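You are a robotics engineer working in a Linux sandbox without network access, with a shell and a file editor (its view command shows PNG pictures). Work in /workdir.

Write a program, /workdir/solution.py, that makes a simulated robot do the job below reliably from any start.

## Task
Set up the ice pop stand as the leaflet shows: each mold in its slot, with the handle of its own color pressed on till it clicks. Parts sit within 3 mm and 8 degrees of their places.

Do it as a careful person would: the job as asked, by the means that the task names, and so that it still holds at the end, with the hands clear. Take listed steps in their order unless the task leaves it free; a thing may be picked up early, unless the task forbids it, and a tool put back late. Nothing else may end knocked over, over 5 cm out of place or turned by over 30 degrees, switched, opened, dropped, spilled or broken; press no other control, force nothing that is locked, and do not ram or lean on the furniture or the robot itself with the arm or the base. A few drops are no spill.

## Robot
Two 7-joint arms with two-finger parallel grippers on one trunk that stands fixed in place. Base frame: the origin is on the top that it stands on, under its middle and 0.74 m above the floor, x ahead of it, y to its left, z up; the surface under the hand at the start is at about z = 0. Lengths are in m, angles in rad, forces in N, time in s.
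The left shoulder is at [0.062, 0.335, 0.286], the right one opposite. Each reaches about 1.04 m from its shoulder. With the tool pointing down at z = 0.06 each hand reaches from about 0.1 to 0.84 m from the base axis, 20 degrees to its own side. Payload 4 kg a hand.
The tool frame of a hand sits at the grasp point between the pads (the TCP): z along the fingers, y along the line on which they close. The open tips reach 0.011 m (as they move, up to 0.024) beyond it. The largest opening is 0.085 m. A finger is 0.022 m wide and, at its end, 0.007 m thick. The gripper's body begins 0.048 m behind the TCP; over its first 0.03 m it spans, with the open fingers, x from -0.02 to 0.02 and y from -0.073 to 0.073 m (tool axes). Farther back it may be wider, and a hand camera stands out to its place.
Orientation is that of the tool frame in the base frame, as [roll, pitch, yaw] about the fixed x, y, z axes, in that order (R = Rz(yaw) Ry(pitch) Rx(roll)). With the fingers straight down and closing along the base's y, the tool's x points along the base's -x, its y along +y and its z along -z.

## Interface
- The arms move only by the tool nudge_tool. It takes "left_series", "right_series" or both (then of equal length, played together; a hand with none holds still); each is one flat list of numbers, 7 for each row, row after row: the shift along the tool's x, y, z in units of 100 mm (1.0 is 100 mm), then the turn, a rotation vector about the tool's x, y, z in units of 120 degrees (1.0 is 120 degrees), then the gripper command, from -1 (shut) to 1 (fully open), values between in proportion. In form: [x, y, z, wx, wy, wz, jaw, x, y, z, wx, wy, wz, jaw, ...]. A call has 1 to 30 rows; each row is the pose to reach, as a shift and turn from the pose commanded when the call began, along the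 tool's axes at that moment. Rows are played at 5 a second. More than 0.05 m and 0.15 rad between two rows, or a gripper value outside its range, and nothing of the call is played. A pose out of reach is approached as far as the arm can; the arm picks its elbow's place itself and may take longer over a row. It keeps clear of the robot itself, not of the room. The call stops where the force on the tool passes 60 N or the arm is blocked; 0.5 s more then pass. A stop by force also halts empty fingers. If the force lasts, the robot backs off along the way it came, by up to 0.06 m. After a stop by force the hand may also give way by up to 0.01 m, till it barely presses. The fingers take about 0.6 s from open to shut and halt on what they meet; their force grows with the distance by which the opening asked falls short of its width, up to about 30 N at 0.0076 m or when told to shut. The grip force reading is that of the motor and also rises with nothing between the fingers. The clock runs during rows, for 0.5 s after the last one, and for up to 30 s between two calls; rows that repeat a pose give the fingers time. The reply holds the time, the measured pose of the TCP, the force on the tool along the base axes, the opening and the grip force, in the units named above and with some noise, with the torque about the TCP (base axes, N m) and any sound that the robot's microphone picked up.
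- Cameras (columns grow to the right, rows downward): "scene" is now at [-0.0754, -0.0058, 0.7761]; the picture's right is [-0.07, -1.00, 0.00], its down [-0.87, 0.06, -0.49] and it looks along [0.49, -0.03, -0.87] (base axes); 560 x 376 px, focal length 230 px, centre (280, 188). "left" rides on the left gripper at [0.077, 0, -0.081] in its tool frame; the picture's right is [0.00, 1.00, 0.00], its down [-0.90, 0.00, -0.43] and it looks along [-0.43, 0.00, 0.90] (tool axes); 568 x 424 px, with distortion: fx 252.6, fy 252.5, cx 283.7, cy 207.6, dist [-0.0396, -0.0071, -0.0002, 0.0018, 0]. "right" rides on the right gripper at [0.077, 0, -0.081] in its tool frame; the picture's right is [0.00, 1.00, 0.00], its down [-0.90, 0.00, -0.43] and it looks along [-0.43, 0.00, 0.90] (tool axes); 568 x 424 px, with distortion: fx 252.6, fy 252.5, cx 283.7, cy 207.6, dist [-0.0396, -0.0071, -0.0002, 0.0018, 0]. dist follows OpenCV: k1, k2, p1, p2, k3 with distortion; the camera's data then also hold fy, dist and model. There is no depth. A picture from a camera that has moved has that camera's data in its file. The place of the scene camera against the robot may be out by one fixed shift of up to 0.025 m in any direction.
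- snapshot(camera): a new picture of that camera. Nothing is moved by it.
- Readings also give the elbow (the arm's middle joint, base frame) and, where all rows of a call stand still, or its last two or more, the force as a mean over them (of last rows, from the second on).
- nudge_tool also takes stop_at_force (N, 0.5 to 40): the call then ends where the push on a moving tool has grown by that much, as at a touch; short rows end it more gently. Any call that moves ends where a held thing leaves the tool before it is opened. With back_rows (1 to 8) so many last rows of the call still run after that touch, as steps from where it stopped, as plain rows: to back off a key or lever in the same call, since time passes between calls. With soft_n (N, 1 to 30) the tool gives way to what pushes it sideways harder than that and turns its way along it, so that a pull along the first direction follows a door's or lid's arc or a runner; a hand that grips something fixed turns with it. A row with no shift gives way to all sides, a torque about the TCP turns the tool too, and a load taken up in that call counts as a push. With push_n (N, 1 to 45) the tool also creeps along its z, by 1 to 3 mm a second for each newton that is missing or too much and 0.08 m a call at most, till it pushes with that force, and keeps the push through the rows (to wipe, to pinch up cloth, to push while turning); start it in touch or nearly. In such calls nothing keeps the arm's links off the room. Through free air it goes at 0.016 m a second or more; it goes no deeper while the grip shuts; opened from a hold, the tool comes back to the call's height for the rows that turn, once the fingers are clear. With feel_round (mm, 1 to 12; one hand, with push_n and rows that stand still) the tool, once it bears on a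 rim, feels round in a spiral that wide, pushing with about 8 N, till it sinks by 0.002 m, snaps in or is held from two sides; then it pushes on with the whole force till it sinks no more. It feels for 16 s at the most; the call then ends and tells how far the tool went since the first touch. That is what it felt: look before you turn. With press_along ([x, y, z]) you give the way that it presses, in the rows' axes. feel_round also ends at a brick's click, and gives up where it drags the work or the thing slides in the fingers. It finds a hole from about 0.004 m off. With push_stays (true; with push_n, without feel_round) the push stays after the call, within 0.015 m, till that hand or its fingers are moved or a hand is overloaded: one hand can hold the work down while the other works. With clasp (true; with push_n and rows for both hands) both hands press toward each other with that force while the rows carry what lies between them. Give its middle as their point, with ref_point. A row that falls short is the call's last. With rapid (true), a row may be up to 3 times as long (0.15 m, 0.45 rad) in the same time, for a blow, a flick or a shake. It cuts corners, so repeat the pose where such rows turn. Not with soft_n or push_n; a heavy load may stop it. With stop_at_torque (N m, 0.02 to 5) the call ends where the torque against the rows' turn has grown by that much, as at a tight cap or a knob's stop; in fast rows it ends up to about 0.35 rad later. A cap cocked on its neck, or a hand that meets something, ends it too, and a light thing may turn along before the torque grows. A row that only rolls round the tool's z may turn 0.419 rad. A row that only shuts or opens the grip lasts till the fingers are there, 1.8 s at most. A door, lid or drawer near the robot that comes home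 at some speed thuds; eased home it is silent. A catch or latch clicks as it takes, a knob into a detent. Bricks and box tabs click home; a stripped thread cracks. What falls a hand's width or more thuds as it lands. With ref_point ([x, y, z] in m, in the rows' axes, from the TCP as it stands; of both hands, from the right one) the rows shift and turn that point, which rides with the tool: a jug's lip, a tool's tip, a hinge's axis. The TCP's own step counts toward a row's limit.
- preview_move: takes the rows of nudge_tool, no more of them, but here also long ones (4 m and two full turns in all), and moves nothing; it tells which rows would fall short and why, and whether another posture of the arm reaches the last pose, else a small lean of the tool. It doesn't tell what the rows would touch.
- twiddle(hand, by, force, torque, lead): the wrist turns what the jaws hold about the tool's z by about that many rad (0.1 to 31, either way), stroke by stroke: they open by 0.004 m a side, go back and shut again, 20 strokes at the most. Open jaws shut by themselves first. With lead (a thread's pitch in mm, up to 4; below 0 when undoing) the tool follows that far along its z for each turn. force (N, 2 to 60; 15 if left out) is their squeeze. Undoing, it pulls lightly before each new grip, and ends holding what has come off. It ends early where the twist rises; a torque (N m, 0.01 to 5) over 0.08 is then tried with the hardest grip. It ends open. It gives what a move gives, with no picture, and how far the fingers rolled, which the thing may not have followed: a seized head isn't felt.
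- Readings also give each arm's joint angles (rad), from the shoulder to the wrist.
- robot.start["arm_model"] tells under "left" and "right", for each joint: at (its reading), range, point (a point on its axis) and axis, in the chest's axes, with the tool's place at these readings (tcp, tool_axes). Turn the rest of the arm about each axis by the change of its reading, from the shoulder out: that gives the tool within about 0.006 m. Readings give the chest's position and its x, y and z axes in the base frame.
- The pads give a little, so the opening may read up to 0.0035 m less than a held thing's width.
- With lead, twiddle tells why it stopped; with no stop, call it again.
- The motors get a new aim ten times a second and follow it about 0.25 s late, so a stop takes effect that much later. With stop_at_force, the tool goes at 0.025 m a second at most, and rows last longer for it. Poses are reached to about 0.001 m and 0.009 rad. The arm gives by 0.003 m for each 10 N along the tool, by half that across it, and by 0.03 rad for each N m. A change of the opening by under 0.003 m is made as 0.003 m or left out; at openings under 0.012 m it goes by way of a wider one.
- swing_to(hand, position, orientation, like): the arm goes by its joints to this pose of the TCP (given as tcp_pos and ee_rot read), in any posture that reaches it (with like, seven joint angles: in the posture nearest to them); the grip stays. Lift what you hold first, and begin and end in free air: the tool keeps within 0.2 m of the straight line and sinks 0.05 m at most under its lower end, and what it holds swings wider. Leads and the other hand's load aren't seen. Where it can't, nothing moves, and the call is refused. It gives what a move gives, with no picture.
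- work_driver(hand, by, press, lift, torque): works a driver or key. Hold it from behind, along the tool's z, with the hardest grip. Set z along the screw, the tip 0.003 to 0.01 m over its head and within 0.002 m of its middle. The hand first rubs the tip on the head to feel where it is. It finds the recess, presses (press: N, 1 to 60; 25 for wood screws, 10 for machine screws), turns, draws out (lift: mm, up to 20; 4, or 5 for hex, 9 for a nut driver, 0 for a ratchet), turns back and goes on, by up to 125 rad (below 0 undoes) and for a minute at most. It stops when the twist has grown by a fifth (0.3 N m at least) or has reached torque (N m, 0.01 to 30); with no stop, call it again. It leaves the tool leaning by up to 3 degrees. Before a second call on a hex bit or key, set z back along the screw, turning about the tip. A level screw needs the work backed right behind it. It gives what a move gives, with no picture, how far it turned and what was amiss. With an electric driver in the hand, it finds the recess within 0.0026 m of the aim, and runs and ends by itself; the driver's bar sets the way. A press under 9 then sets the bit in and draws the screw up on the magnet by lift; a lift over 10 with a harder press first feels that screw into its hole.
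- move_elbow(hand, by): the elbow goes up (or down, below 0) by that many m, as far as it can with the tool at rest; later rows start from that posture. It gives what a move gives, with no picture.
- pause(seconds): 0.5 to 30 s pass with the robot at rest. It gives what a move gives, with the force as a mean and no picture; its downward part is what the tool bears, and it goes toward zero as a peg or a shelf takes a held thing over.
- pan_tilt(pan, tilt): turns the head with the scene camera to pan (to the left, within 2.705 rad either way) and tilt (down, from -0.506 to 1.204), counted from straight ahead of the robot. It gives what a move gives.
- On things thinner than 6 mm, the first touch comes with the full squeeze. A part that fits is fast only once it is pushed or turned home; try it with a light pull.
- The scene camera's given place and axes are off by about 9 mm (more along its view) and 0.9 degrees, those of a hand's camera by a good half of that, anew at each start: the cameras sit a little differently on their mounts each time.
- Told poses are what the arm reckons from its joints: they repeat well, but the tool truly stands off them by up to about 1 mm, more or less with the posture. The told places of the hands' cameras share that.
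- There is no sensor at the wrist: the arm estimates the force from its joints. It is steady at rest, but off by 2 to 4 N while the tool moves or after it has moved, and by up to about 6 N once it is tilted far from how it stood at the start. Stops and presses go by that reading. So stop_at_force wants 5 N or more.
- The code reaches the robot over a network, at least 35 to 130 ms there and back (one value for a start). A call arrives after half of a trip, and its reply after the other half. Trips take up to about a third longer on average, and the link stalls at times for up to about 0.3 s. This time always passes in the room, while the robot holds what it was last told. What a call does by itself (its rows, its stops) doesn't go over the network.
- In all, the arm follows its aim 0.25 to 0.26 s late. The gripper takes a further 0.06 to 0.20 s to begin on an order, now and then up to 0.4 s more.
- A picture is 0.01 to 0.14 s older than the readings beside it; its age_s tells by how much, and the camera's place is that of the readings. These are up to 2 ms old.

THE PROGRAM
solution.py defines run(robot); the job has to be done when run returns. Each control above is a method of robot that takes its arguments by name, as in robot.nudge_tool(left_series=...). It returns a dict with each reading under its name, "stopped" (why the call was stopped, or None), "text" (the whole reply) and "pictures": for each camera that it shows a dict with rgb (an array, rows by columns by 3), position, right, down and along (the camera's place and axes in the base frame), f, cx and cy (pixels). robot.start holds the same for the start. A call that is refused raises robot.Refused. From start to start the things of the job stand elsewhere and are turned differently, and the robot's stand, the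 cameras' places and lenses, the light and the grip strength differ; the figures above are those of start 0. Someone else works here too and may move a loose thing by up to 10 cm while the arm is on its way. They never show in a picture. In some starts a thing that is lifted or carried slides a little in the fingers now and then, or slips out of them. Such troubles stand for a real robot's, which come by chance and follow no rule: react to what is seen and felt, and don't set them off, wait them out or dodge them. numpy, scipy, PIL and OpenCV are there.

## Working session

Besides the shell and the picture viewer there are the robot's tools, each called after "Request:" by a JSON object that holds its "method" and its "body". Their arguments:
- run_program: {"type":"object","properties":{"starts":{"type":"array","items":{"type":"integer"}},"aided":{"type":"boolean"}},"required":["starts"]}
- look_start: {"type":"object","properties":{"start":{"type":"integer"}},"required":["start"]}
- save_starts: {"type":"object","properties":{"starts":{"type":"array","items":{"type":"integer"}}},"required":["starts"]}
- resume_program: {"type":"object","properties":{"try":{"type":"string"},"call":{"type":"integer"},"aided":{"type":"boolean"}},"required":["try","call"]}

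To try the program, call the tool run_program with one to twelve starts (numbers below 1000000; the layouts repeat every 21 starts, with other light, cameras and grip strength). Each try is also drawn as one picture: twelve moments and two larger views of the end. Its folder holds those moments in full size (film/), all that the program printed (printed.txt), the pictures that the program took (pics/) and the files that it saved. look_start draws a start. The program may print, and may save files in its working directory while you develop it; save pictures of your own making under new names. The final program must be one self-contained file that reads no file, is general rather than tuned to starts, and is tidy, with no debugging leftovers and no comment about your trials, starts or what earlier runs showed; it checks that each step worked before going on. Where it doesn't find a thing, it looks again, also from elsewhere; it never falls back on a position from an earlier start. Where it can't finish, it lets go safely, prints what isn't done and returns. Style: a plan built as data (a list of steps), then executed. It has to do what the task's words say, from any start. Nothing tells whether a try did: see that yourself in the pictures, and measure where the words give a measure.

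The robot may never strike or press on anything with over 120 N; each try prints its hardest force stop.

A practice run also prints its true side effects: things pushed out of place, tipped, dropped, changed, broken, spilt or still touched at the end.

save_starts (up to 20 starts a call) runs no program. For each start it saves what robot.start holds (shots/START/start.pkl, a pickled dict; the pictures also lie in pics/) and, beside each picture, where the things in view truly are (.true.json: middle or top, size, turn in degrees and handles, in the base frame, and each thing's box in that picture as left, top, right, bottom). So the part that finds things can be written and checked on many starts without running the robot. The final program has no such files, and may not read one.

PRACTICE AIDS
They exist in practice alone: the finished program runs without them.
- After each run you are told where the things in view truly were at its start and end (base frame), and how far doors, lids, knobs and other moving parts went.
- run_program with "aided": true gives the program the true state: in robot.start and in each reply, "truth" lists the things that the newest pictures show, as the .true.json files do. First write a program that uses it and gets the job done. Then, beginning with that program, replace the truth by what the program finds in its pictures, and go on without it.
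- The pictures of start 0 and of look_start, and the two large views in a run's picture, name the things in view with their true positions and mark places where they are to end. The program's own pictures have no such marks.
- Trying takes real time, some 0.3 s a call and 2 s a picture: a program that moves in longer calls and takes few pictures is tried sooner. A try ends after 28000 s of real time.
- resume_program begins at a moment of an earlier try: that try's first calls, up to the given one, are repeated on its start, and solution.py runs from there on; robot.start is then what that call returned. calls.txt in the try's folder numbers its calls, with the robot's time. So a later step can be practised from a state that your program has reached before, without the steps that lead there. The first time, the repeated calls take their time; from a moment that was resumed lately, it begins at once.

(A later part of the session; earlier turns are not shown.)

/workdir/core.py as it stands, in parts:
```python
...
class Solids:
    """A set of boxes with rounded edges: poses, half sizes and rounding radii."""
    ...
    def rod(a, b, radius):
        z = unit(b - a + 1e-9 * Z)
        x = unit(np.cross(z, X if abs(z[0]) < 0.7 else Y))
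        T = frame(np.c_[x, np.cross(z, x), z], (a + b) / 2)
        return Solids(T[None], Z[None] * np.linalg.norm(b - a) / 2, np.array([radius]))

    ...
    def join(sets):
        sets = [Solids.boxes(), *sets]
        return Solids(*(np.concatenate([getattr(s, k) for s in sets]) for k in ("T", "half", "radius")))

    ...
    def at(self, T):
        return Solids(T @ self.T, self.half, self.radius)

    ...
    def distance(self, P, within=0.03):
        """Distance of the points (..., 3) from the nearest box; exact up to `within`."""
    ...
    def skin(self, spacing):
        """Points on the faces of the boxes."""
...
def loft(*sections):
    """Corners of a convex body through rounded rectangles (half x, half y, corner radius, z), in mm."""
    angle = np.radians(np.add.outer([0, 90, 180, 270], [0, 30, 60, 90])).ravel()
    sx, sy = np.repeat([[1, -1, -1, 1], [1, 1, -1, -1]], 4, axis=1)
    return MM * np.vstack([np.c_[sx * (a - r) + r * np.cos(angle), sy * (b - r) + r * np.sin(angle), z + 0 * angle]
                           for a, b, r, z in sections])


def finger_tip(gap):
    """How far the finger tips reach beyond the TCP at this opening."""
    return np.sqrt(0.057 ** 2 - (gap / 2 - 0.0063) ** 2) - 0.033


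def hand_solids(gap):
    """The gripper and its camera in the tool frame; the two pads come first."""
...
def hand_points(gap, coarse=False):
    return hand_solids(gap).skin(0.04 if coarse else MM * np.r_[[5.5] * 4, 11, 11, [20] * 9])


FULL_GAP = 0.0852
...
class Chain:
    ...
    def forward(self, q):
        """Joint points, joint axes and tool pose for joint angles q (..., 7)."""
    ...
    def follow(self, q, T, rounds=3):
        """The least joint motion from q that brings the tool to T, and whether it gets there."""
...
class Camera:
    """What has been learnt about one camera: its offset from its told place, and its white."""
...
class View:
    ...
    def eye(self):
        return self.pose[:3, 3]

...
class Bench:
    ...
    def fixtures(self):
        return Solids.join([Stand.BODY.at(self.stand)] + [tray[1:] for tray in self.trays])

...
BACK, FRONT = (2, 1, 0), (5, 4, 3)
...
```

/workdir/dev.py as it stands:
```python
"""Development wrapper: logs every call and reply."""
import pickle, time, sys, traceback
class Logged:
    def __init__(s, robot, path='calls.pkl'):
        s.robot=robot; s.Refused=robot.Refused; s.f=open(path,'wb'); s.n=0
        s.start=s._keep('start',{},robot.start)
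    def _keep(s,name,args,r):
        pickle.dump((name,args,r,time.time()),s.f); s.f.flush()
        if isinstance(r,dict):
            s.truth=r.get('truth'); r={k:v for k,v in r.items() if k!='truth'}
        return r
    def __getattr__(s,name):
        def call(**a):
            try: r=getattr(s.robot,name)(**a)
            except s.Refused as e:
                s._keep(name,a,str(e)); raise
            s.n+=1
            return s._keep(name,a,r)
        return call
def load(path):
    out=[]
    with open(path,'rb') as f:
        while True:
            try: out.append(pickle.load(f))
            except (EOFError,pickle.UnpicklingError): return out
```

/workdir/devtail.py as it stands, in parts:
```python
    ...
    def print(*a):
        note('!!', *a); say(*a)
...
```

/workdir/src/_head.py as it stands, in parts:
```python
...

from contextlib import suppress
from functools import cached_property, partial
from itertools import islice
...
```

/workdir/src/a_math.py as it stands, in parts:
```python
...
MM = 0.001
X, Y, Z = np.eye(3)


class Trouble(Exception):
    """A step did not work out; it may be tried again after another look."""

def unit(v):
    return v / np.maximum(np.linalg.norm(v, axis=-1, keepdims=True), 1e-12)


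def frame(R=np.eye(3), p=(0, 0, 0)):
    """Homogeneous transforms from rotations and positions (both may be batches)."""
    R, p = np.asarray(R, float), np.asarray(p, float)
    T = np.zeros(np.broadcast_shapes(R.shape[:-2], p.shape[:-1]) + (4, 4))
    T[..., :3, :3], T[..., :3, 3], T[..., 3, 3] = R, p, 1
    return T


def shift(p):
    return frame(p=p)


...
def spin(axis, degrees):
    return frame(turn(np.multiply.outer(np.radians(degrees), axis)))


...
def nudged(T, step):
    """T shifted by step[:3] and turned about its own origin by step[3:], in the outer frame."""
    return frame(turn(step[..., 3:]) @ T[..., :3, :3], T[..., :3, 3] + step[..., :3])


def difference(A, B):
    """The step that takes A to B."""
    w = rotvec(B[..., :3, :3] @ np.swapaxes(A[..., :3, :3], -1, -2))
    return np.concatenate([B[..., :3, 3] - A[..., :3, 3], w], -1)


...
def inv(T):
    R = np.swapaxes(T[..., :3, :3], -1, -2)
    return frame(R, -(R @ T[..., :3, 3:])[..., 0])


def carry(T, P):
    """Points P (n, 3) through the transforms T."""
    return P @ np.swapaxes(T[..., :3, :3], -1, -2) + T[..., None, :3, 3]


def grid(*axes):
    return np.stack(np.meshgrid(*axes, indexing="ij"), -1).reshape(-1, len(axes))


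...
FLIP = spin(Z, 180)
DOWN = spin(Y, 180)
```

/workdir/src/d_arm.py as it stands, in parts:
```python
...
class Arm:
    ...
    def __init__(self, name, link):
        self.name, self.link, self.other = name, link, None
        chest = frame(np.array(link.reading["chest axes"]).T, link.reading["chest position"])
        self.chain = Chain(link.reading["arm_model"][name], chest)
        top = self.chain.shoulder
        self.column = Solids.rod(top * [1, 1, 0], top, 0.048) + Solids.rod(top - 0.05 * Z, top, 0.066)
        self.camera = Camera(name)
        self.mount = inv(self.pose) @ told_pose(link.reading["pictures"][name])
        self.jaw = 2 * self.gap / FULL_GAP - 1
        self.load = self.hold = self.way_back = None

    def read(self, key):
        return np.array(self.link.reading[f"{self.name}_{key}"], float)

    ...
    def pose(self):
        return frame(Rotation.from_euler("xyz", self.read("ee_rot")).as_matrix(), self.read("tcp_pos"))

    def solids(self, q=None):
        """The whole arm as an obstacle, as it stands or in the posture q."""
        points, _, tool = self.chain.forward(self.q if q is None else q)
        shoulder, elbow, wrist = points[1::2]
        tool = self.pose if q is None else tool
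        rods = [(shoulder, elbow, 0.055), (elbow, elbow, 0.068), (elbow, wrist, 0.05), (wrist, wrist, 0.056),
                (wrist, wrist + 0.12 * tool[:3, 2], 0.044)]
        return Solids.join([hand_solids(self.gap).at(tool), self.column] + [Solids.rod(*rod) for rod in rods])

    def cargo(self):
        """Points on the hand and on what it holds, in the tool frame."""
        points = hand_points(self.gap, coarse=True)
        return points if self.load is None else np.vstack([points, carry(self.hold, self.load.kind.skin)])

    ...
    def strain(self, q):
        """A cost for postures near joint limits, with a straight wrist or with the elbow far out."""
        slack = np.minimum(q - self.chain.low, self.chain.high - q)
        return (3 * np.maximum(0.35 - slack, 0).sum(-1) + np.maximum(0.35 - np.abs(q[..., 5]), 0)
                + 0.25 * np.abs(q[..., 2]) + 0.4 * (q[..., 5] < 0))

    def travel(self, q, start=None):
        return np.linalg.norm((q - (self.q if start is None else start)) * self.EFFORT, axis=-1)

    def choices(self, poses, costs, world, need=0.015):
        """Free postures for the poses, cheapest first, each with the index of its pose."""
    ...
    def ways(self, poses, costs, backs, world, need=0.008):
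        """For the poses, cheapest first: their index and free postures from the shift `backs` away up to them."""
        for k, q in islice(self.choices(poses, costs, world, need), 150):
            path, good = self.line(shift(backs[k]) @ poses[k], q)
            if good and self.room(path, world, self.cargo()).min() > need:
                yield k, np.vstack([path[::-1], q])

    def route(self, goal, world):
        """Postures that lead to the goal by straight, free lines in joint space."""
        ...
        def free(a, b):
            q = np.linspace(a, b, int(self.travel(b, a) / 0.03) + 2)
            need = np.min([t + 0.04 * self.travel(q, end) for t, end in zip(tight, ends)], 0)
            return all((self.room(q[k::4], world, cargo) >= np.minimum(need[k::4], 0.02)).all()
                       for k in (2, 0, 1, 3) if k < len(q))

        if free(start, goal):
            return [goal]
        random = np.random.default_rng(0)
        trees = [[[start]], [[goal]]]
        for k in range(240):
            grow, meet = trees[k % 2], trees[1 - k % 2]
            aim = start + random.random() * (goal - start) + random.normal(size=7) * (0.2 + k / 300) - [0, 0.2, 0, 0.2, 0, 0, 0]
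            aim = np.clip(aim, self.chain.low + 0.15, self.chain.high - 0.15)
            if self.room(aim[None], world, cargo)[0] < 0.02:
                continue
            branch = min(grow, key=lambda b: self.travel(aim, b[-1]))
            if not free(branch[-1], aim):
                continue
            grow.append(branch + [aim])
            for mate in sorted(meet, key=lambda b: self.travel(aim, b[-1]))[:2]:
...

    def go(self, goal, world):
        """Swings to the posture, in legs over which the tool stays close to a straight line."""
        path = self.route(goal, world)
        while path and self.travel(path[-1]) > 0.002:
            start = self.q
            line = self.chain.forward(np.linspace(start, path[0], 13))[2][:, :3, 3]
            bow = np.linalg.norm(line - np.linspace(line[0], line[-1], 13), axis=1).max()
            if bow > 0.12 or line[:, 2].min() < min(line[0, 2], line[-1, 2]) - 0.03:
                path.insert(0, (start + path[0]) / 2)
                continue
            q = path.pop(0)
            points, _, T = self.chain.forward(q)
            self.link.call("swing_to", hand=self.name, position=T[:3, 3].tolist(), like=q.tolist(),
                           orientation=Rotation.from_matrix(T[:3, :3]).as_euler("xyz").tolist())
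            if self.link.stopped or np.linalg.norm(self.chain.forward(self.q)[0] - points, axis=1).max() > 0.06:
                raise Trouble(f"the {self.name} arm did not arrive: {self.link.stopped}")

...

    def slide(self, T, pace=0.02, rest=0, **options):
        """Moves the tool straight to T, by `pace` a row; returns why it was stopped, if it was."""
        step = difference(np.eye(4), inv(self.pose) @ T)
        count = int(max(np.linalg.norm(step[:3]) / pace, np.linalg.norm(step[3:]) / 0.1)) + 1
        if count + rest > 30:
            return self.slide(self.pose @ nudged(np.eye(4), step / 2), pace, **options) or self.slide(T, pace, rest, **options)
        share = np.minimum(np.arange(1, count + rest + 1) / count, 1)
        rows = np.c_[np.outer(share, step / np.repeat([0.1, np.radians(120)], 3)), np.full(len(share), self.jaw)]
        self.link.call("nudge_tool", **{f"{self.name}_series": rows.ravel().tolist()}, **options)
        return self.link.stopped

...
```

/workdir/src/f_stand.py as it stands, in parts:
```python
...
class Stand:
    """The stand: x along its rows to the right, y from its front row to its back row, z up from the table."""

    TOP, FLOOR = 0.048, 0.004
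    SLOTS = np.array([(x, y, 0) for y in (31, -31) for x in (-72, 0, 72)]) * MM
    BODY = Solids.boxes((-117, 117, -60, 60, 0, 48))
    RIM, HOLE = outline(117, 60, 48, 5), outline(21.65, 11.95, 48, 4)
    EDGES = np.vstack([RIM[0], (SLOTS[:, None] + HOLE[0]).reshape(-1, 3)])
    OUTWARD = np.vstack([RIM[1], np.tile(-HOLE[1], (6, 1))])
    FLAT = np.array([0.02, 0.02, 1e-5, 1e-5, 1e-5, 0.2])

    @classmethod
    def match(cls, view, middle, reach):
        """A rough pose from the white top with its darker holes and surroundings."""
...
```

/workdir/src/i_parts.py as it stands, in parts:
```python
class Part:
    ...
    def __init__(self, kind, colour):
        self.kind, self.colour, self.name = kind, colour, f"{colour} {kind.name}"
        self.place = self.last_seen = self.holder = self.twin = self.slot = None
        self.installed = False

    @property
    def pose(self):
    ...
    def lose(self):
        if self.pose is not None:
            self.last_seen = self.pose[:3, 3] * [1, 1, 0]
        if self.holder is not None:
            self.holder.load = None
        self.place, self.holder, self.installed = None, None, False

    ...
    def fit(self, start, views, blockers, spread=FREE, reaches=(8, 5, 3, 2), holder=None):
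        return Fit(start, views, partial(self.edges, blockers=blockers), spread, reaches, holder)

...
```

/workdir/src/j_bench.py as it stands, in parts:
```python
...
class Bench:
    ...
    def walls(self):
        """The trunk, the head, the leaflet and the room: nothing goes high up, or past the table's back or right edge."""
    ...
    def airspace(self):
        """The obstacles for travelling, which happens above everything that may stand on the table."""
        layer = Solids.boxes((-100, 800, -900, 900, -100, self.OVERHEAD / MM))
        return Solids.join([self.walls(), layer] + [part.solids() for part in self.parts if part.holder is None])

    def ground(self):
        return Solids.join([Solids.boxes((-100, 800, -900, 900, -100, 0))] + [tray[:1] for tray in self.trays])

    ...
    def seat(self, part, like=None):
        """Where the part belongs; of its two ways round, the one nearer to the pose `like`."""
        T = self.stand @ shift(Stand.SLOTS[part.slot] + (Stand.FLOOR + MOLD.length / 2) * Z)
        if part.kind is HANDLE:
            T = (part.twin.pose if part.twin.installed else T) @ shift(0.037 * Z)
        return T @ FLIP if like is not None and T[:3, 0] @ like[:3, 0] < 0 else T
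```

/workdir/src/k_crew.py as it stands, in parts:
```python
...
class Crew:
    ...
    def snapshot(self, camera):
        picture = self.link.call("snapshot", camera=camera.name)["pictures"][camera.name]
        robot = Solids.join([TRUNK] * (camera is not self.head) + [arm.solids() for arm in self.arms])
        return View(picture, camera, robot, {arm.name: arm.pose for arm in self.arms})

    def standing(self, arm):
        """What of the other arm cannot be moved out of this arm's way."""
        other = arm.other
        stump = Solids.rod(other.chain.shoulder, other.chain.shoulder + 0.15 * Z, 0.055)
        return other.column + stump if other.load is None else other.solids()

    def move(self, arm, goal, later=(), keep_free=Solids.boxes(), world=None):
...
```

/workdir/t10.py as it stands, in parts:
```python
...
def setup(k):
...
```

```bash
cd /workdir && cp -r src src_v1 && python3 - <<'E'
import re
def sub(path, old, new):
    s=open(path).read(); assert s.count(old)==1,(path,old,s.count(old)); open(path,'w').write(s.replace(old,new))
# ---- arm
p='src/d_arm.py'
sub(p,'''    def solids(self, q=None):
        """The whole arm as an obstacle, as it stands or in the posture q."""
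''','''    def body(self, q=None):
        """The whole arm, fingers first, as it stands or in the posture q."""
''')
sub(p,'''    def cargo(self):
''','''    def solids(self, q=None):
        """The arm and what it holds."""
        tool = self.pose if q is None else self.chain.forward(q)[2]
        return self.body(q) if self.load is None else self.body(q) + self.load.kind.solids.at(tool @ self.hold)

    def cargo(self):
''')
sub(p,'''            path, good = self.line(shift(backs[k]) @ poses[k], q)
            if good and self.room(path, world, self.cargo()).min() > need:
                yield k, np.vstack([path[::-1], q])
''','''            path = self.trace(q, shift(backs[k]) @ poses[k], world, need)
            if path is not None:
                yield k, np.vstack([path[::-1], q])
''')
s=open(p).read()
a=s.index('    def go(self, goal, world):'); b=s.index('    def slide(self')
s=s[:a]+'''    def trace(self, q, T, world, need=0.008, cargo=None):
        """The postures on the tool's straight way from the posture q to T; None unless it is free and within reach."""
        start = self.chain.forward(q)[2]
        step = difference(start, T)
        count = int(np.max(np.abs(step) / [0.025, 0.025, 0.025, 0.15, 0.15, 0.15])) + 1
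        path = []
        for k in range(1, count + 1):
            q, reached = self.chain.follow(q, nudged(start, step * k / count), 2)
            if not reached:
                return None
            path.append(q)
        path = np.array(path)
        return path if self.room(path, world, self.cargo() if cargo is None else cargo).min() > need else None

    def go(self, goal, world):
        """Moves to the posture in legs, over each of which the tool stays close to a straight line."""
        path = self.route(goal, world)
        while path and self.travel(path[-1]) > 0.002:
            start = self.q
            line = self.chain.forward(np.linspace(start, path[0], 13))[2][:, :3, 3]
            bow = np.linalg.norm(line - np.linspace(line[0], line[-1], 13), axis=1).max()
            points, _, T = self.chain.forward(path[0])
            if bow > 0.12 or line[:, 2].min() < min(line[0, 2], line[-1, 2]) - 0.03 or not self.swing(path[0]):
                if self.travel(path[0]) > 0.2:
                    path.insert(0, (start + path[0]) / 2)
                    continue
                self.slide(T)
            if self.link.stopped or np.linalg.norm(self.chain.forward(self.q)[0] - points, axis=1).max() > 0.06:
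                raise Trouble(f"the {self.name} arm did not arrive")
            path.pop(0)

    def swing(self, q):
        """Swings to the posture, unless the robot refuses that."""
        T = self.chain.forward(q)[2]
        with suppress(Refusal):
            self.command("swing_to", hand=self.name, position=T[:3, 3].tolist(), like=q.tolist(),
                         orientation=Rotation.from_matrix(T[:3, :3]).as_euler("xyz").tolist())
            return True
        return False

'''+s[b:]
a=s.index('        self.link.call("nudge_tool", **{f"{self.name}_series": rows'); 
s=s[:a]+'''        self.command("nudge_tool", **{f"{self.name}_series": rows.ravel().tolist()}, **options)
        return self.link.stopped

    def set_gap(self, gap):
        """Drives the fingers to this opening (0 shuts them with full force)."""
        self.jaw = float(np.clip(2 * gap / FULL_GAP - 1, -1, 1))
        self.command("nudge_tool", **{f"{self.name}_series": [0, 0, 0, 0, 0, 0, self.jaw] * 3})

    def command(self, name, **arguments):
        """A call to the robot, after which both hands must still hold what they held."""
        self.link.call(name, **arguments)
        for arm in (self, self.other):
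            if arm.load is not None and arm.gap < MM:
                part = arm.load
                part.lose()
                raise Trouble(f"the {part.name} slipped out of the hand")

    def take(self, part, hold):
        if part.holder is not None:
            part.holder.load = None
        self.load, self.hold, part.holder, part.installed = part, hold, self, False

    def release(self):
        """Opens the fingers just enough to come clear of what they hold."""
        if self.load is not None:
            part = self.load
            part.place, part.holder, self.load = part.pose, None, None
        self.set_gap(self.gap + 0.012)


class Link:
    """The calls to the robot, its newest readings, and the clicks it has heard."""

    def __init__(self, robot):
        self.robot, self.reading, self.stopped, self.clicks = robot, dict(robot.start), None, 0

    def call(self, name, **arguments):
        try:
            reply = getattr(self.robot, name)(**arguments)
        except self.robot.Refused as why:
            raise Refusal(f"{name} was refused: {why}")
        self.reading.update(reply)
        self.stopped = reply["stopped"]
        self.clicks += any(sound in str(reply.get("heard")) for sound in ("snap", "click"))
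        return reply
'''
open(p,'w').write(s)
sub(p,"self.load = self.hold = self.way_back = None","self.load, self.hold, self.way_back = None, None, []")
sub(p,"        random = np.random.default_rng(0)\n","")
s=open(p).read(); s=s.replace("random.random()","RANDOM.random()").replace("random.normal(","RANDOM.normal("); open(p,'w').write(s)
sub('src/a_math.py','''def unit(v):''','''class Refusal(Trouble):
    """The robot would not carry out a call."""


def unit(v):''')
sub('src/a_math.py','X, Y, Z = np.eye(3)\n','X, Y, Z = np.eye(3)\nRANDOM = np.random.default_rng(0)\n')
sub('src/i_parts.py',"        random = np.random.default_rng(0)\n","")
s=open('src/i_parts.py').read(); s=s.replace("random.normal(","RANDOM.normal("); open('src/i_parts.py','w').write(s)
E
cat > src/h_kinds.py <<'E'
# ---------------------------------------------------------------- molds and handles

class Kind:
    """The shape of a part about its middle (z up when installed, x along its width) and the ways to grip it.

    Sizes are in mm, heights from the part's lower end. A pinch is (closing axis, height, width, depths of
    the finger tips beyond that height, rolls about the part's z that the pads can even out, cost, whether
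    the part can be installed with it). `pauses` are the heights over its seat at which the part is looked
    at on its way in.
    """

    def __init__(self, name, length, hulls, boxes, pinches, pauses):
        self.name, self.pauses = name, np.array(pauses) * MM
        middle = Z * length / 2 * MM
        self.hulls = [loft(*sections) - middle for sections in hulls]
        self.solids = Solids.boxes(*boxes).at(shift(-middle))
        self.skin = self.solids.skin(0.012)
        corners = np.vstack([hull[1::4] for hull in self.hulls])
        self.cloud = np.vstack([corners * [0.85, 0.8, 0.98], np.outer(np.linspace(-0.8, 0.8, 9), middle)])
        self.core = self.cloud * [0.7, 0.7, 0.9]
        columns = []
        for axis, height, width, depths, rolls, cost, final in pinches:
            lean, depth, side, roll, play = grid(np.arange(-168, 181, 12), depths, [0, 180], rolls, [10, 5]).T
            hold = inv(shift(height * MM * Z - middle) @ spin(axis, lean) @ spin(Z, side + 90 * axis[0]) @ DOWN
                       @ shift(np.outer(depth * MM - finger_tip(width * MM), Z)))
            costs = cost + (max(depths) - depth) / 8 + np.abs(roll) / 6 + 0.8 * (10 - play)
            fits = final & (np.abs(lean) < 40)
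            columns.append((spin(Z, roll) @ inv(hold), hold, np.full(len(hold), width * MM), (width + play) * MM,
                            costs + np.where(fits, np.abs(lean) / 30, 0), fits))
        self.grasps, self.holds, self.widths, self.openings, self.costs, self.final = map(np.concatenate, zip(*columns))


MOLD = Kind("mold", 82,
            hulls=[[(18.5, 8.5, 3, 0), (23, 13, 5, 82)]],
            boxes=[(-20, 20, -10, 10, 0, 28), (-21.5, 21.5, -11.5, 11.5, 28, 55), (-23, 23, -13, 13, 55, 82)],
            pinches=[(Y, 74, 26, [14], [0], 0, True), (X, 74, 46, [14], [0], 1, True),
                     *((X, z, 38 + z / 9, [2, 5, 8, 12], [0, -12, 12], abs(z - 32) / 30, False) for z in (4, 18, 32, 46, 60, 76)),
                     *((Y, z, 18 + z / 9, [2, 8, 14], [0], abs(z - 32) / 30, False) for z in (4, 18, 32, 46, 60, 76))],
            pauses=[49])
HANDLE = Kind("handle", 102,
              hulls=[[(4, 1.5, 1, 0), (6, 2, 1.5, 4), (6, 2, 1.5, 50)],
                     [(17.5, 8, 3, 49), (19.5, 9.5, 3, 51), (19.5, 9.5, 3, 56)],
                     [(25, 15, 3, 55), (27, 17, 3, 61)],
                     [(8, 4.75, 4, 60), (11.5, 5.3, 4, 90), (10.5, 5.3, 4, 97.5), (6, 4, 2, 102)]],
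              boxes=[(-6, 6, -2, 2, 0, 49), (-19.5, 19.5, -9.5, 9.5, 49, 55), (-27, 27, -17, 17, 55, 61),
                     (-9.5, 9.5, -5, 5, 61, 78), (-11.5, 11.5, -5.3, 5.3, 78, 102)],
              pinches=[(Y, 86, 10.6, [16, 19], [0], 0, True), (X, 86, 23, [16, 19], [0], 2.5, True),
                       (X, 57, 54, [2, 7, 12], [0], 0, False), (Y, 57, 34, [2, 7, 12], [0], 0, False),
                       *((X, z, 12, [3, 5, 7, 10], [0, -15, 15], (40 - z) / 25, False) for z in (4, 12, 22, 31)),
                       *((Y, z, 4, [3, 5, 7, 10], [0], (40 - z) / 25, False) for z in (4, 12, 22, 31)),
                       *((X, z, 23, [0, 3, 6], [0], 1, False) for z in (78, 94)),
                       *((Y, z, 10.6, [0, 5, 10], [0], 1, False) for z in (78, 94))],
              pauses=[65, 16])
E
cat > src/l_planner.py <<'E'
# ---------------------------------------------------------------- choosing grasps

def hand_room(poses, widths, openings, obstacles, backs=(0.012, 0.026, 0.04)):
    """How far the opened hand stays from the obstacles as it comes along its z to each pose and shuts there."""
    room = np.zeros(len(poses))
    for width, opening in np.unique(np.c_[widths, openings], axis=0):
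        steps = np.r_[finger_tip(width) - finger_tip(opening), -np.array(backs)]
        points = (hand_points(opening) + np.outer(steps, Z)[:, None]).reshape(-1, 3)
        alike = (widths == width) & (openings == opening)
        room[alike] = obstacles.distance(carry(poses[alike], points[points[:, 2] > -0.13]), 0.008).min(1)
    return room


def squeeze_cost(room):
    """A cost that rises as the free room shrinks."""
    return np.interp(room, [-0.002, 0, 0.002, 0.005], [20, 10, 2.5, 0], left=np.inf)


NEAR = shift(-0.04 * Z)
Pick = namedtuple("Pick", "cost arm grasp hover lifts postures")


class Planner:
    """Chooses how to pick a part up, pass it to the other hand, bring it to its seat or lay it aside."""

    LEANS, AROUND = np.r_[[[0, 0]], grid([20, 40], np.arange(0, 360, 45))].T
    UPS = (spin(Z, AROUND) @ spin(Y, LEANS))[:, :3, 2]
    PASSING, LAYING_ASIDE = 4, 14

    def __init__(self, crew):
        self.crew, self.bench = crew, crew.bench
        self.handovers = {}

    def world(self, arm):
        return self.bench.walls() + arm.other.stump

    def rise(self, points):
        """How far the points must go up to be above everything on the table."""
        return np.maximum(self.bench.OVERHEAD + 0.02 - points[..., 2].min(-1), 0.03)

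    def crowding(self, part, keep, things):
        """What the lack of room costs for the part's grasps `keep`; infinite where the hand does not fit."""
        kind = part.kind
        grasps = part.pose @ kind.grasps[keep], kind.widths[keep], kind.openings[keep]
        free = hand_room(*grasps, self.bench.ground(), ()) > 1.8 * MM
        free[free] = hand_room(*(a[free] for a in grasps), part.solids(), (0.02,)) > 1.2 * MM
        costs = np.full(len(keep), np.inf)
        costs[free] = squeeze_cost(hand_room(*(a[free] for a in grasps), things))
        return costs

    def lift(self, part, tool, things):
        """The shift that takes the part out from among its neighbours, and its cost."""
        if abs(part.pose[2, 2]) > 0.95:
            return 0.045 * Z, 0
        points = np.vstack([carry(part.pose, part.kind.skin), carry(tool, hand_solids(0.02)[:4].skin(0.01))])
        at_rest = np.minimum(things.distance(points, 0.005), 0.003)
        swept = points + (self.UPS[:, None] * np.arange(0.006, 0.07, 0.006)[:, None])[:, :, None]
        costs = self.LEANS / 20 + np.maximum(at_rest - things.distance(swept, 0.005), 0).max((1, 2)) / MM
        return 0.045 * self.UPS[costs.argmin()], costs.min()

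    def climb(self, arm, q, tool, points, things, ups):
        """A straight way up from among the things for these tool-frame points: its shift and its postures."""
        points = carry(tool, points)
        for up in ups:
            step = up / up[2] * self.rise(points)
            room = things.distance(points + np.linspace(0, 1, 12)[:, None, None] * step, 0.005)
            if room.min() > room[0].min() - 0.002:
                path = arm.trace(q, shift(step) @ tool, self.world(arm))
                if path is not None:
                    return step, path
        return None, None

    def way_in(self, arm, part, hold):
        """Postures from above the stand down to the part's seat, for the part held so; None if there are none."""
        seat = self.bench.seat(part)
        poses = np.array([seat, seat @ FLIP]) @ inv(hold)
        width = np.full(2, part.kind.widths[np.linalg.norm(part.kind.holds - hold, axis=(1, 2)).argmin()])
        others = Solids.join([Stand.BODY.at(self.bench.stand)] + [p.solids() for p in self.bench.parts if p is not part])
        poses = poses[(poses[:, 2, 2] < -0.68) & (hand_room(poses, width, width + 0.01, others) > 0.002)]
        rise = np.tile(self.rise(carry(seat, part.kind.skin)) * Z, (2, 1))
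        return next((path for _, path in arm.ways(poses, np.zeros(2), rise, self.world(arm))), None)

    def takeovers(self, kind, hold, width):
        """The grasps fit for installing that the other hand has room for while the part is held so, and their costs."""
        keep = np.flatnonzero(kind.final & (kind.openings - kind.widths > 0.008))
        rival = hand_solids(width + 0.012) + hand_solids(width)
        room = hand_room(hold @ kind.grasps[keep], kind.widths[keep], kind.openings[keep] + 0.005, rival)
        costs = 2 * kind.costs[keep] + squeeze_cost(room - 0.003)
        return keep[np.argsort(costs)][np.sort(costs) < 10], np.sort(costs)

    def onward(self, arm, part, grasp):
        """What it costs to get from this grasp to the part's seat."""
        kind = part.kind
        if kind.final[grasp]:
            return self.LAYING_ASIDE * (self.way_in(arm, part, kind.holds[grasp]) is None)
        key = kind.holds[grasp].tobytes()
        if key not in self.handovers:
            self.handovers[key] = self.takeovers(kind, kind.holds[grasp], kind.widths[grasp])[1][0]
        return min(self.PASSING + self.handovers[key], self.LAYING_ASIDE)

    def way_to(self, arm, q, part, grasp, things, lift):
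        """The ways down to a grasp and up again: the shift to hover at, the shift after the lift, the postures."""
        kind, tool = part.kind, part.pose @ part.kind.grasps[grasp]
        near, out = (arm.trace(q, T, self.world(arm), 0.005) for T in (tool @ NEAR, shift(lift) @ tool))
        if near is None or out is None:
            return None
        hand = hand_points(kind.openings[grasp])
        hover, down = self.climb(arm, near[-1], tool @ NEAR, hand, things + part.solids(), [-tool[:3, 2], *self.UPS])
        if hover is None:
            return None
        laden = np.vstack([hand_points(kind.widths[grasp]), carry(kind.holds[grasp], kind.skin)])
        away, up = self.climb(arm, out[-1], shift(lift) @ tool, laden, things, self.UPS)
        return None if away is None else (hover, [lift, lift + away], np.vstack([down[::-1], near[::-1], q, out, up]))

    def pick(self, part, *without):
        """The cheapest way to pick the part up, were the parts `without` gone; None if there is none."""
        kind, things = part.kind, self.bench.things(part, *without)
        poses = part.pose @ kind.grasps
        floors = kind.costs + part.doubts + 4 * (1 + poses[:, 2, 2]) + self.PASSING * ~kind.final
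        order = np.argsort(np.where(poses[:, 2, 2] < -0.64, floors, np.inf))[:(poses[:, 2, 2] < -0.64).sum()]
        best = Pick(40, *[None] * 5)
        lifts = cache(lambda grasp: self.lift(part, poses[grasp], things))
        onward = cache(lambda arm, grasp: self.onward(arm, part, grasp) - self.PASSING * (not kind.final[grasp]))
        for keep in np.array_split(order, len(order) // 150 + 1):
            if not len(keep) or floors[keep[0]] + 1.5 > best.cost:
                break
            costs = floors[keep] + self.crowding(part, keep, things)
            keep, costs = keep[costs < best.cost], costs[costs < best.cost]
            for arm in self.crew.arms:
                failures = Counter()
                for k, q in arm.choices(poses[keep], costs, self.world(arm), 0.008):
                    grasp, cost = keep[k], costs[k] + arm.strain(q) + 0.5 * arm.travel(q)
                    if cost + 0.2 > best.cost or len(failures) > 25:
                        break
                    if failures[grasp] > 2 or cost + lifts(grasp)[1] > best.cost:
                        continue
                    cost += lifts(grasp)[1] + onward(arm, grasp)
                    if cost < best.cost:
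                        way = self.way_to(arm, q, part, grasp, things, lifts(grasp)[0])
                        if way is None:
                            failures[grasp] += 1
                        else:
                            best = Pick(cost, arm, grasp, *way)
        return None if best.arm is None else best

    def meeting(self, giver):
        """Where the other hand takes the giver's part: its grasp, the giver's posture and the taker's way in."""
        part, taker = giver.load, giver.other
        kind, world = part.kind, self.bench.airspace()
        usable = (k for k in self.takeovers(kind, giver.hold, giver.gap)[0] if self.way_in(taker, part, kind.holds[k]) is not None)
        for grasp in islice(usable, 6):
            places = RANDOM.uniform([0.2, -0.38, 0.17], [0.44, 0.38, 0.32], (6000, 3))
            gives = frame(Rotation.random(6000, random_state=RANDOM).as_matrix(), places) @ inv(giver.hold)
            takes = gives @ giver.hold @ kind.grasps[grasp]
            inward = np.sign(giver.chain.shoulder[1]) * (takes[:, 1, 2] - gives[:, 1, 2])
            fair = (gives[:, 2, 2] < 0.1) & (takes[:, 2, 2] < 0.1) & (inward > 0.5)
            gives, takes, places = gives[fair], takes[fair], places[fair]
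            index, postures = taker.chain.postures(takes)
            costs = np.full(len(takes), np.inf)
            np.minimum.at(costs, index, taker.strain(postures) + 0.5 * taker.travel(postures))
            costs += 12 * places[:, 2] + 4 * places[:, 0] + 6 * np.maximum(0.2 - np.abs(places[:, 1] - self.bench.stand[1, 3]), 0)
            for n, goal in islice(giver.choices(gives, costs, world + taker.stump), 30):
                out = giver.trace(goal, gives[n] @ shift(-0.07 * Z), world + taker.stump, cargo=hand_points(giver.gap, coarse=True))
                if out is not None:
                    body = giver.body(goal)[10:] + giver.body(out[-1])[10:]
                    for _, path in taker.ways(takes[n:n + 1], np.zeros(1), -0.07 * takes[n:n + 1, :3, 2], world + body):
                        return grasp, goal, path
        return None

    def resting_place(self, arm):
        """Postures that bring the held part down onto a free piece of the table, as low-lying as may be."""
        bench, part = self.bench, arm.load
        tilt, around = grid(np.arange(0, 61, 6), np.arange(0, 360, 15)).T
        tools = spin(Z, around) @ spin(Y, tilt) @ spin(Z, -around) @ DOWN
        tools = np.concatenate([tools, frame(arm.hold[:3, :3].T)[None]])
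        lows = [carry(tools, points)[..., 2].min(1) for points in (carry(arm.hold, np.vstack(part.kind.hulls)), hand_points(arm.gap))]
        tools = shift(np.outer(-np.minimum(lows[0], lows[1] - 0.002), Z)) @ tools
        costs = 100 * (tools @ arm.hold)[:, 2, 3] + 2 * (1 + tools[:, 2, 2])
        costs[-1] *= (part.kind is not MOLD) + (tools[-1, 2, 2] > -0.6)
        spots = carry(bench.table, grid(np.arange(-0.44, 0.45, 0.02), np.arange(-0.2, 0.22, 0.02), [0.02]))
        taken = Solids.join([bench.things(part), bench.walls(), *(a.column for a in self.crew.arms), *bench.trays])
        free = taken.distance(spots, 0.1)
        remote = 30 * (0.1 - free) + 4 * np.abs(spots[:, 1] - bench.stand[1, 3]) + RANDOM.random(len(spots))
        n, k, yaw = grid(np.argsort(remote)[:12], np.argsort(costs)[:3], np.arange(0, 360, 45)).T
        poses = shift(spots[n] * [1, 1, 0]) @ spin(Z, yaw) @ tools[k]
        clear = taken.distance(carry(poses, arm.cargo())).min(1) > 0.02
        rise = np.tile((bench.OVERHEAD + 0.02) * Z, (clear.sum(), 1))
        return next((path for _, path in arm.ways(poses[clear], (remote[n] + costs[k])[clear], rise, self.world(arm))), None)
E
python3 - <<'E'
def sub(path, old, new):
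    s=open(path).read(); assert s.count(old)==1,(path,old,s.count(old)); open(path,'w').write(s.replace(old,new))
sub('/workdir/src/_head.py','from contextlib import suppress\nfrom functools import cached_property, partial','from collections import Counter, namedtuple\nfrom contextlib import suppress\nfrom functools import cache, cached_property, partial')
sub('/workdir/src/d_arm.py','''        self.camera = Camera(name)''','''        self.stump = self.column + Solids.rod(top, top + 0.15 * Z, 0.055)
        self.camera = Camera(name)''')
sub('/workdir/src/k_crew.py','''        other = arm.other
        stump = Solids.rod(other.chain.shoulder, other.chain.shoulder + 0.15 * Z, 0.055)
        return other.column + stump if other.load is None else other.solids()
''','''        return arm.other.stump if arm.other.load is None else arm.other.solids()
''')
sub('/workdir/src/k_crew.py','[arm.solids() for arm in self.arms]','[arm.body() for arm in self.arms]')
sub('/workdir/src/i_parts.py','''        self.installed = False

    @property''','''        self.installed, self.doubts = False, np.zeros(len(kind.grasps))

    @property''')
sub('/workdir/src/j_bench.py','(Stand.FLOOR + MOLD.length / 2) * Z','0.049 * Z')
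sub('/workdir/src/f_stand.py','TOP, FLOOR = 0.048, 0.004','TOP = 0.048')
sub('/workdir/src/f_stand.py','''    BODY = Solids.boxes((-117, 117, -60, 60, 0, 48))''','''    BODY = Solids.boxes(*((-117, 117, a, b, 0, 48) for a, b in ((-60, -43), (-19, 19), (43, 60))),
                        *((a, b, -60, 60, 0, 48) for a, b in ((-117, -94), (-50, -22), (22, 50), (94, 117))))''')
E
python3 --version; ./build.sh; cat > t9.py <<'E'
# offline planner check on all layouts from the true poses
from t10 import *
import time
for k in [int(a) for a in sys.argv[1:]]:
    job=setup(k); b=job.bench; out=[]; t0=time.process_time()
    for kind,row in((MOLD,BACK),(MOLD,FRONT),(HANDLE,BACK),(HANDLE,FRONT)):
        for slot in row:
            p=next(p for p in b.parts if p.kind is kind and p.slot==slot)
            if p.pose is not None:
                for a in job.crew.arms: job.crew.link.reading[a.name+'_finger_gap']=0.025
                o=job.planner.pick(p)
                if not o: out.append(p.colour[0]+':NONE')
                else:
                    c,arm,g=o[:3]; txt=f"{p.colour[0]}:{arm.name[0]}{c:.0f}w{kind.widths[g]*1000:.0f}t{np.degrees(np.arccos(min(1,-(p.pose@kind.grasps[g])[2,2]))):.0f}"
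                    arm.take(p,kind.holds[g]); job.crew.link.reading[arm.name+'_finger_gap']=kind.widths[g]
                    if not kind.final[g]:
                        m=job.planner.meeting(arm); txt+='NOMEET' if m is None else f'H{kind.costs[m[0]]:.1f}'
                    if job.planner.resting_place(arm) is None: txt+='NOREST'
                    arm.load=None; p.holder=None; out.append(txt)
            p.place=b.seat(p); p.installed=True
    print(k,*out,round(time.process_time()-t0),flush=True)
E
export OMP_NUM_THREADS=1 OPENBLAS_NUM_THREADS=1; python3 t9.py 1 2 3 4 5 6 7 & python3 t9.py 8 9 10 11 12 13 14; wait
```

```text
Python 3.13.15
1 y:l1w26t0 o:l1w26t0 r:l1w26t0 p:l1w26t0 g:r1w26t12 y:l6w54t0H0.0 o:l6w12t0H0.0 r:r0w11t0 p:l5w54t0H0.0 b:l5w12t0H0.0 g:r5w12t0H0.0 5
8 y:l1w26t0 o:r2w26t24 r:l1w26t0 p:l1w26t0 b:l3w26t24 g:r2w26t24 y:r6w12t0H0.0 o:l1w11t12 r:l6w54t0H0.0 p:l9w12t3H1.2 b:l5w12t0H0.0 g:r6w12t1H0.0 9
2 y:l1w26t0 o:r2w26t12 r:l0w26t0 p:l0w26t0 b:r2w26t12 g:r1w26t0 y:l6w12t1H0.0 o:l8w12t18H0.0 r:r1w11t0 p:l5w12t12H0.0 b:l1w11t0 g:l6w54t29H0.0 7
3 y:r1w26t0 o:l4w26t36 r:l1w26t0 p:l1w26t0 b:r1w26t12 g:l1w26t12 y:l6w12t3H0.0 o:l6w12t0H0.0 r:l1w11t0 p:l5w12t12H0.0 b:r6w54t0H0.0 g:l6w12t7H0.0 6
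9 y:l1w26t0 o:r1w26t0 r:l1w26t0 p:l1w26t0 b:r1w26t0 g:r1w26t0 y:l9w12t3NOMEET o:r7w54t4H0.0 r:r6w12t0H0.0 p:l1w11t0 b:l6w12t12H0.0 g:r6w12t3H0.0 11
4 y:l1w26t0 o:r1w26t0 r:l1w26t0 p:l1w26t0 b:r1w26t0 g:r1w26t0 y:r5w12t12H0.0 o:r1w11t0 r:l6w54t2H0.0 p:l6w12t12H0.0 b:l5w54t12H0.0 g:r5w12t6H0.0 5
10 y:l0w26t0 o:r1w26t0 r:r1w26t0 p:l0w26t0 b:r1w26t0 g:r2w26t24 y:l6w12t0H0.0 o:r6w12t36H0.0 r:r1w11t0 p:r5w54t9H0.0 b:l6w12t5H0.0 g:r5w54t0H0.0 6
5 y:r1w26t0 o:l4w26t36 r:l1w26t0 p:r1w26t0 b:r1w26t12 g:r2w26t24 y:l5w54t12H0.0 o:l5w54t11H0.0 r:l9w12t24H0.0 p:l5w54t12H0.0 b:r0w11t0 g:l6w12t4H0.0 8
11 y:l2w46t0 o:l1w26t12 r:l1w26t0 p:l1w26t0 b:r1w26t0 g:l1w26t0 y:l5w54t7H0.0 o:l6w12t24H0.0 r:r7w54t0H0.0 p:l5w54t0H0.0 b:r5w12t0H0.0 g:r6w54t12H0.0 7
6 y:l1w26t0 o:r1w26t0 r:l1w26t0 p:l1w26t0 b:l2w26t12 g:r1w26t0 y:r8w12t3H0.0 o:r5w54t0H0.0 r:l12w23t39 p:l5w54t0H0.0 b:r5w12t0H0.0 g:r5w12t0H0.0 11
12 y:l1w26t0 o:r1w26t0 r:l1w26t0 p:r1w26t0 b:r1w26t0 g:l1w26t0 y:r6w54t3H0.0 o:r8w23t39 r:r6w54t5H0.0 p:r6w12t11H0.0 b:l5w12t6H0.0 g:r4w54t0H0.0 11
13 y:l0w26t0 o:r2w26t0 r:l1w26t0 p:l1w26t0 b:r2w26t0 g:r1w26t0 y:l5w12t6H0.0 o:r6w12t12H0.0 r:r1w11t0 p:l5w12t15H0.0 b:l6w12t6H0.0 g:r5w12t0H0.0 6
7 y:l1w26t0 o:r2w26t24 r:l1w26t0 p:l1w26t0 b:l1w26t0 g:r1w26t0 y:l5w54t0H0.0 o:l6w54t3H0.0 r:r6w12t15H0.0 p:l1w11t0 b:l6w54t5H0.0 g:r5w12t8H0.0 7
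14 y:r1w26t0 o:r1w26t0 r:l1w26t0 p:l1w26t0 b:r2w26t24 g:r1w26t0 y:r5w54t0H0.0 o:l7w54t16H0.0 r:r6w12t0H0.0 p:r7w12t18H0.0 b:l6w54t0H0.0 g:r5w12t0H0.0 7
```

```bash
cd /workdir && cat > t12.py <<'E'
from t10 import *
job=setup(9); b=job.bench
for p in b.parts[:6]: p.place=b.seat(p); p.installed=True
p=b.parts[8]; kind=p.kind
for a in job.crew.arms: job.crew.link.reading[a.name+'_finger_gap']=0.025
o=job.planner.pick(p); arm=o.arm; g=o.grasp
print(p.name,p.pose,kind.grasps[g],o.cost,o.lifts,o.hover)
arm.take(p,kind.holds[g]); job.crew.link.reading[arm.name+'_finger_gap']=kind.widths[g]
print(job.planner.takeovers(kind,arm.hold,arm.gap))
print([job.planner.way_in(arm.other,p,kind.holds[k]) is not None for k in job.planner.takeovers(kind,arm.hold,arm.gap)[0]])
print([(q.name,q.pose[:3,3]) for q in b.parts[6:]], b.seat(p)[:3,3])
E
python3 t12.py
cat > t13.py <<'E'
# Monte-Carlo: dropped parts anywhere
from t10 import *
import time
rng=np.random.default_rng(int(sys.argv[1])); res=[]; t0=time.time()
while time.time()-t0<float(sys.argv[2]):
    k=int(rng.integers(1,15)); job=setup(k); b=job.bench
    if any(p.pose is None for p in b.parts): continue
    n=int(rng.integers(0,12)); order=[b.parts[i] for i in (2,1,0,5,4,3,8,7,6,11,10,9)]
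    for p in order[:n]: p.place=b.seat(p); p.installed=True
    p=order[n]
    for a in job.crew.arms: job.crew.link.reading[a.name+'_finger_gap']=0.025
    for _ in range(200):
        tilt=(rng.choice([87,87,87,0]) if p.kind is MOLD else rng.choice([108,76]))
        T=shift((rng.uniform(.1,.55),b.stand[1,3]+rng.uniform(-.45,.45),0))@spin(Z,rng.uniform(0,360))@spin(X,tilt)
        T=shift(-Z*carry(T,np.vstack(p.kind.hulls))[:,2].min())@T
        if b.ground().distance(carry(T,np.vstack(p.kind.hulls))).min()<-1e-4: T=shift(.004*Z)@T
        if (b.things(p)+b.walls()+job.crew.left.column+job.crew.right.column).distance(carry(T,p.kind.skin)).min()>0: break
    p.place=T; t1=time.process_time(); o=job.planner.pick(p)
    res.append(o.cost if o else 99)
    if not o or o.cost>13:
        P=carry(T,p.kind.skin)
        print(k,p.name,tilt,(T[:3,3]-[0,b.stand[1,3],0]).round(3),'cost',o and round(o.cost,1),'fixt %.0f parts %.0f walls %.0f'%tuple(1000*s.distance(P,.1).min() for s in (b.fixtures(),Solids.join(q.solids() for q in b.parts if q is not p),b.walls())),round(time.process_time()-t1,1),flush=True)
res=np.array(res); print(len(res),[(res>c).sum() for c in (8,13,20,50)])
E
export OMP_NUM_THREADS=1 OPENBLAS_NUM_THREADS=1; python3 t13.py 1 150 > /tmp/a & python3 t13.py 2 150 >/tmp/b; wait; cat /tmp/a /tmp/b
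```

```text
yellow handle [[ 0.602 -0.207  0.771  0.215]
 [ 0.799  0.156 -0.581 -0.381]
 [ 0.     0.966  0.259  0.014]
 [ 0.     0.     0.     1.   ]] [[-0.    -1.     0.    -0.   ]
 [-0.309  0.    -0.951  0.02 ]
 [ 0.951 -0.    -0.309 -0.023]
 [ 0.     0.     0.     1.   ]] 8.60441749129287 [array([0.   , 0.   , 0.045]), array([0.022, 0.022, 0.131])] [0.022 0.022 0.087]
(array([118, 116, 142, 140,  92,  94, 138, 136,  88,  90, 358, 356, 114, 112, 354, 352, 366, 364, 108, 110, 124, 126, 102, 100, 132, 134, 362, 360, 374, 372, 344, 370,
       368, 382, 380, 378, 376, 348, 106, 120, 122, 104]), array([ 2.201,  2.201,  4.342,  4.342,  4.342,  4.342,  4.732,  4.732,  4.732,  4.732,  5.   ,  5.   ,  5.382,  5.382,  5.75 ,  5.75 ,  5.8  ,  5.8  ,  6.103,  6.103,
        6.103,  6.103,  6.436,  6.436,  6.436,  6.436,  6.55 ,  6.55 ,  6.6  ,  6.6  ,  6.909,  7.35 ,  7.35 ,  7.4  ,  7.4  ,  8.15 ,  8.15 ,  8.409,  9.411,  9.411,
        9.411,  9.411, 10.362, 10.362, 10.362, 10.362,    inf,    inf,    inf,    inf,    inf,    inf,    inf,    inf,    inf,    inf]))
[True, True, True, True, True, True, True, True, True, True, True, True, True, True, True, True, True, True, True, True, True, True, True, True, True, True, True, True, True, True, True, True, True, True, True, True, True, True, True, True, True, True]
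[('red handle', array([ 0.346, -0.396,  0.023])), ('orange handle', array([ 0.29 , -0.516,  0.021])), ('yellow handle', array([0.515, 0.044, 0.29 ])), ('green handle', array([ 0.386, -0.553,  0.014])), ('blue handle', array([ 0.342, -0.315,  0.023])), ('purple handle', array([ 0.288, -0.31 ,  0.055]))] [ 0.346 -0.185  0.086]
13 green mold 87 [0.217 0.306 0.011] cost 16.2 fixt 11 parts 100 walls 100 1.1
7 orange handle 76 [0.456 0.233 0.014] cost 14.1 fixt 8 parts 100 walls 4 8.7
10 blue mold 87 [ 0.137 -0.255  0.011] cost 17.6 fixt 60 parts 23 walls 100 1.7
11 blue mold 87 [ 0.153 -0.348  0.011] cost 17.3 fixt 61 parts 47 walls 100 2.6
4 blue mold 87 [ 0.136 -0.205  0.011] cost None fixt 72 parts 64 walls 100 1.2
7 orange handle 76 [0.117 0.3   0.014] cost None fixt 98 parts 100 walls 100 1.0
10 red mold 87 [ 0.224 -0.072  0.011] cost 14.7 fixt 1 parts 83 walls 100 1.1
2 blue mold 87 [0.121 0.406 0.011] cost 17.7 fixt 91 parts 100 walls 100 1.7
9 green handle 76 [ 0.34  -0.395  0.018] cost 16.5 fixt 0 parts 100 walls 100 3.3
5 green mold 87 [ 0.534 -0.229  0.011] cost 16.7 fixt 75 parts 75 walls 4 1.9
13 green handle 76 [ 0.154 -0.398  0.014] cost None fixt 64 parts 100 walls 100 1.1
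8 purple handle 76 [ 0.165 -0.362  0.014] cost 17.0 fixt 52 parts 100 walls 100 1.8
5 purple mold 87 [0.503 0.265 0.011] cost None fixt 42 parts 100 walls 6 1.4
3 green handle 76 [0.211 0.115 0.014] cost 15.2 fixt 4 parts 39 walls 100 10.5
14 green handle 76 [ 0.114 -0.397  0.014] cost 17.0 fixt 94 parts 100 walls 100 3.0
261 [np.int64(25), np.int64(15), np.int64(4), np.int64(4)]
6 red handle 76 [ 0.449 -0.164  0.014] cost 16.0 fixt 4 parts 18 walls 11 6.7
7 green handle 76 [0.455 0.205 0.014] cost 16.0 fixt 8 parts 98 walls 9 5.6
5 red handle 76 [ 0.514 -0.22   0.014] cost None fixt 53 parts 71 walls 8 1.5
3 orange mold 87 [0.121 0.319 0.011] cost 15.5 fixt 79 parts 67 walls 100 1.5
13 blue mold 0 [ 0.129 -0.393  0.041] cost 16.7 fixt 92 parts 19 walls 100 8.1
7 blue mold 87 [0.22  0.046 0.011] cost 21.1 fixt 7 parts 65 walls 100 1.9
11 orange handle 76 [ 0.145 -0.306  0.014] cost None fixt 62 parts 4 walls 100 2.1
2 yellow mold 87 [ 0.531 -0.245  0.011] cost None fixt 69 parts 100 walls 0 1.5
14 yellow mold 87 [0.449 0.189 0.011] cost 21.1 fixt 9 parts 84 walls 11 1.9
3 red handle 76 [0.414 0.081 0.014] cost 14.8 fixt 8 parts 29 walls 18 3.3
286 [np.int64(17), np.int64(10), np.int64(5), np.int64(3)]
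```

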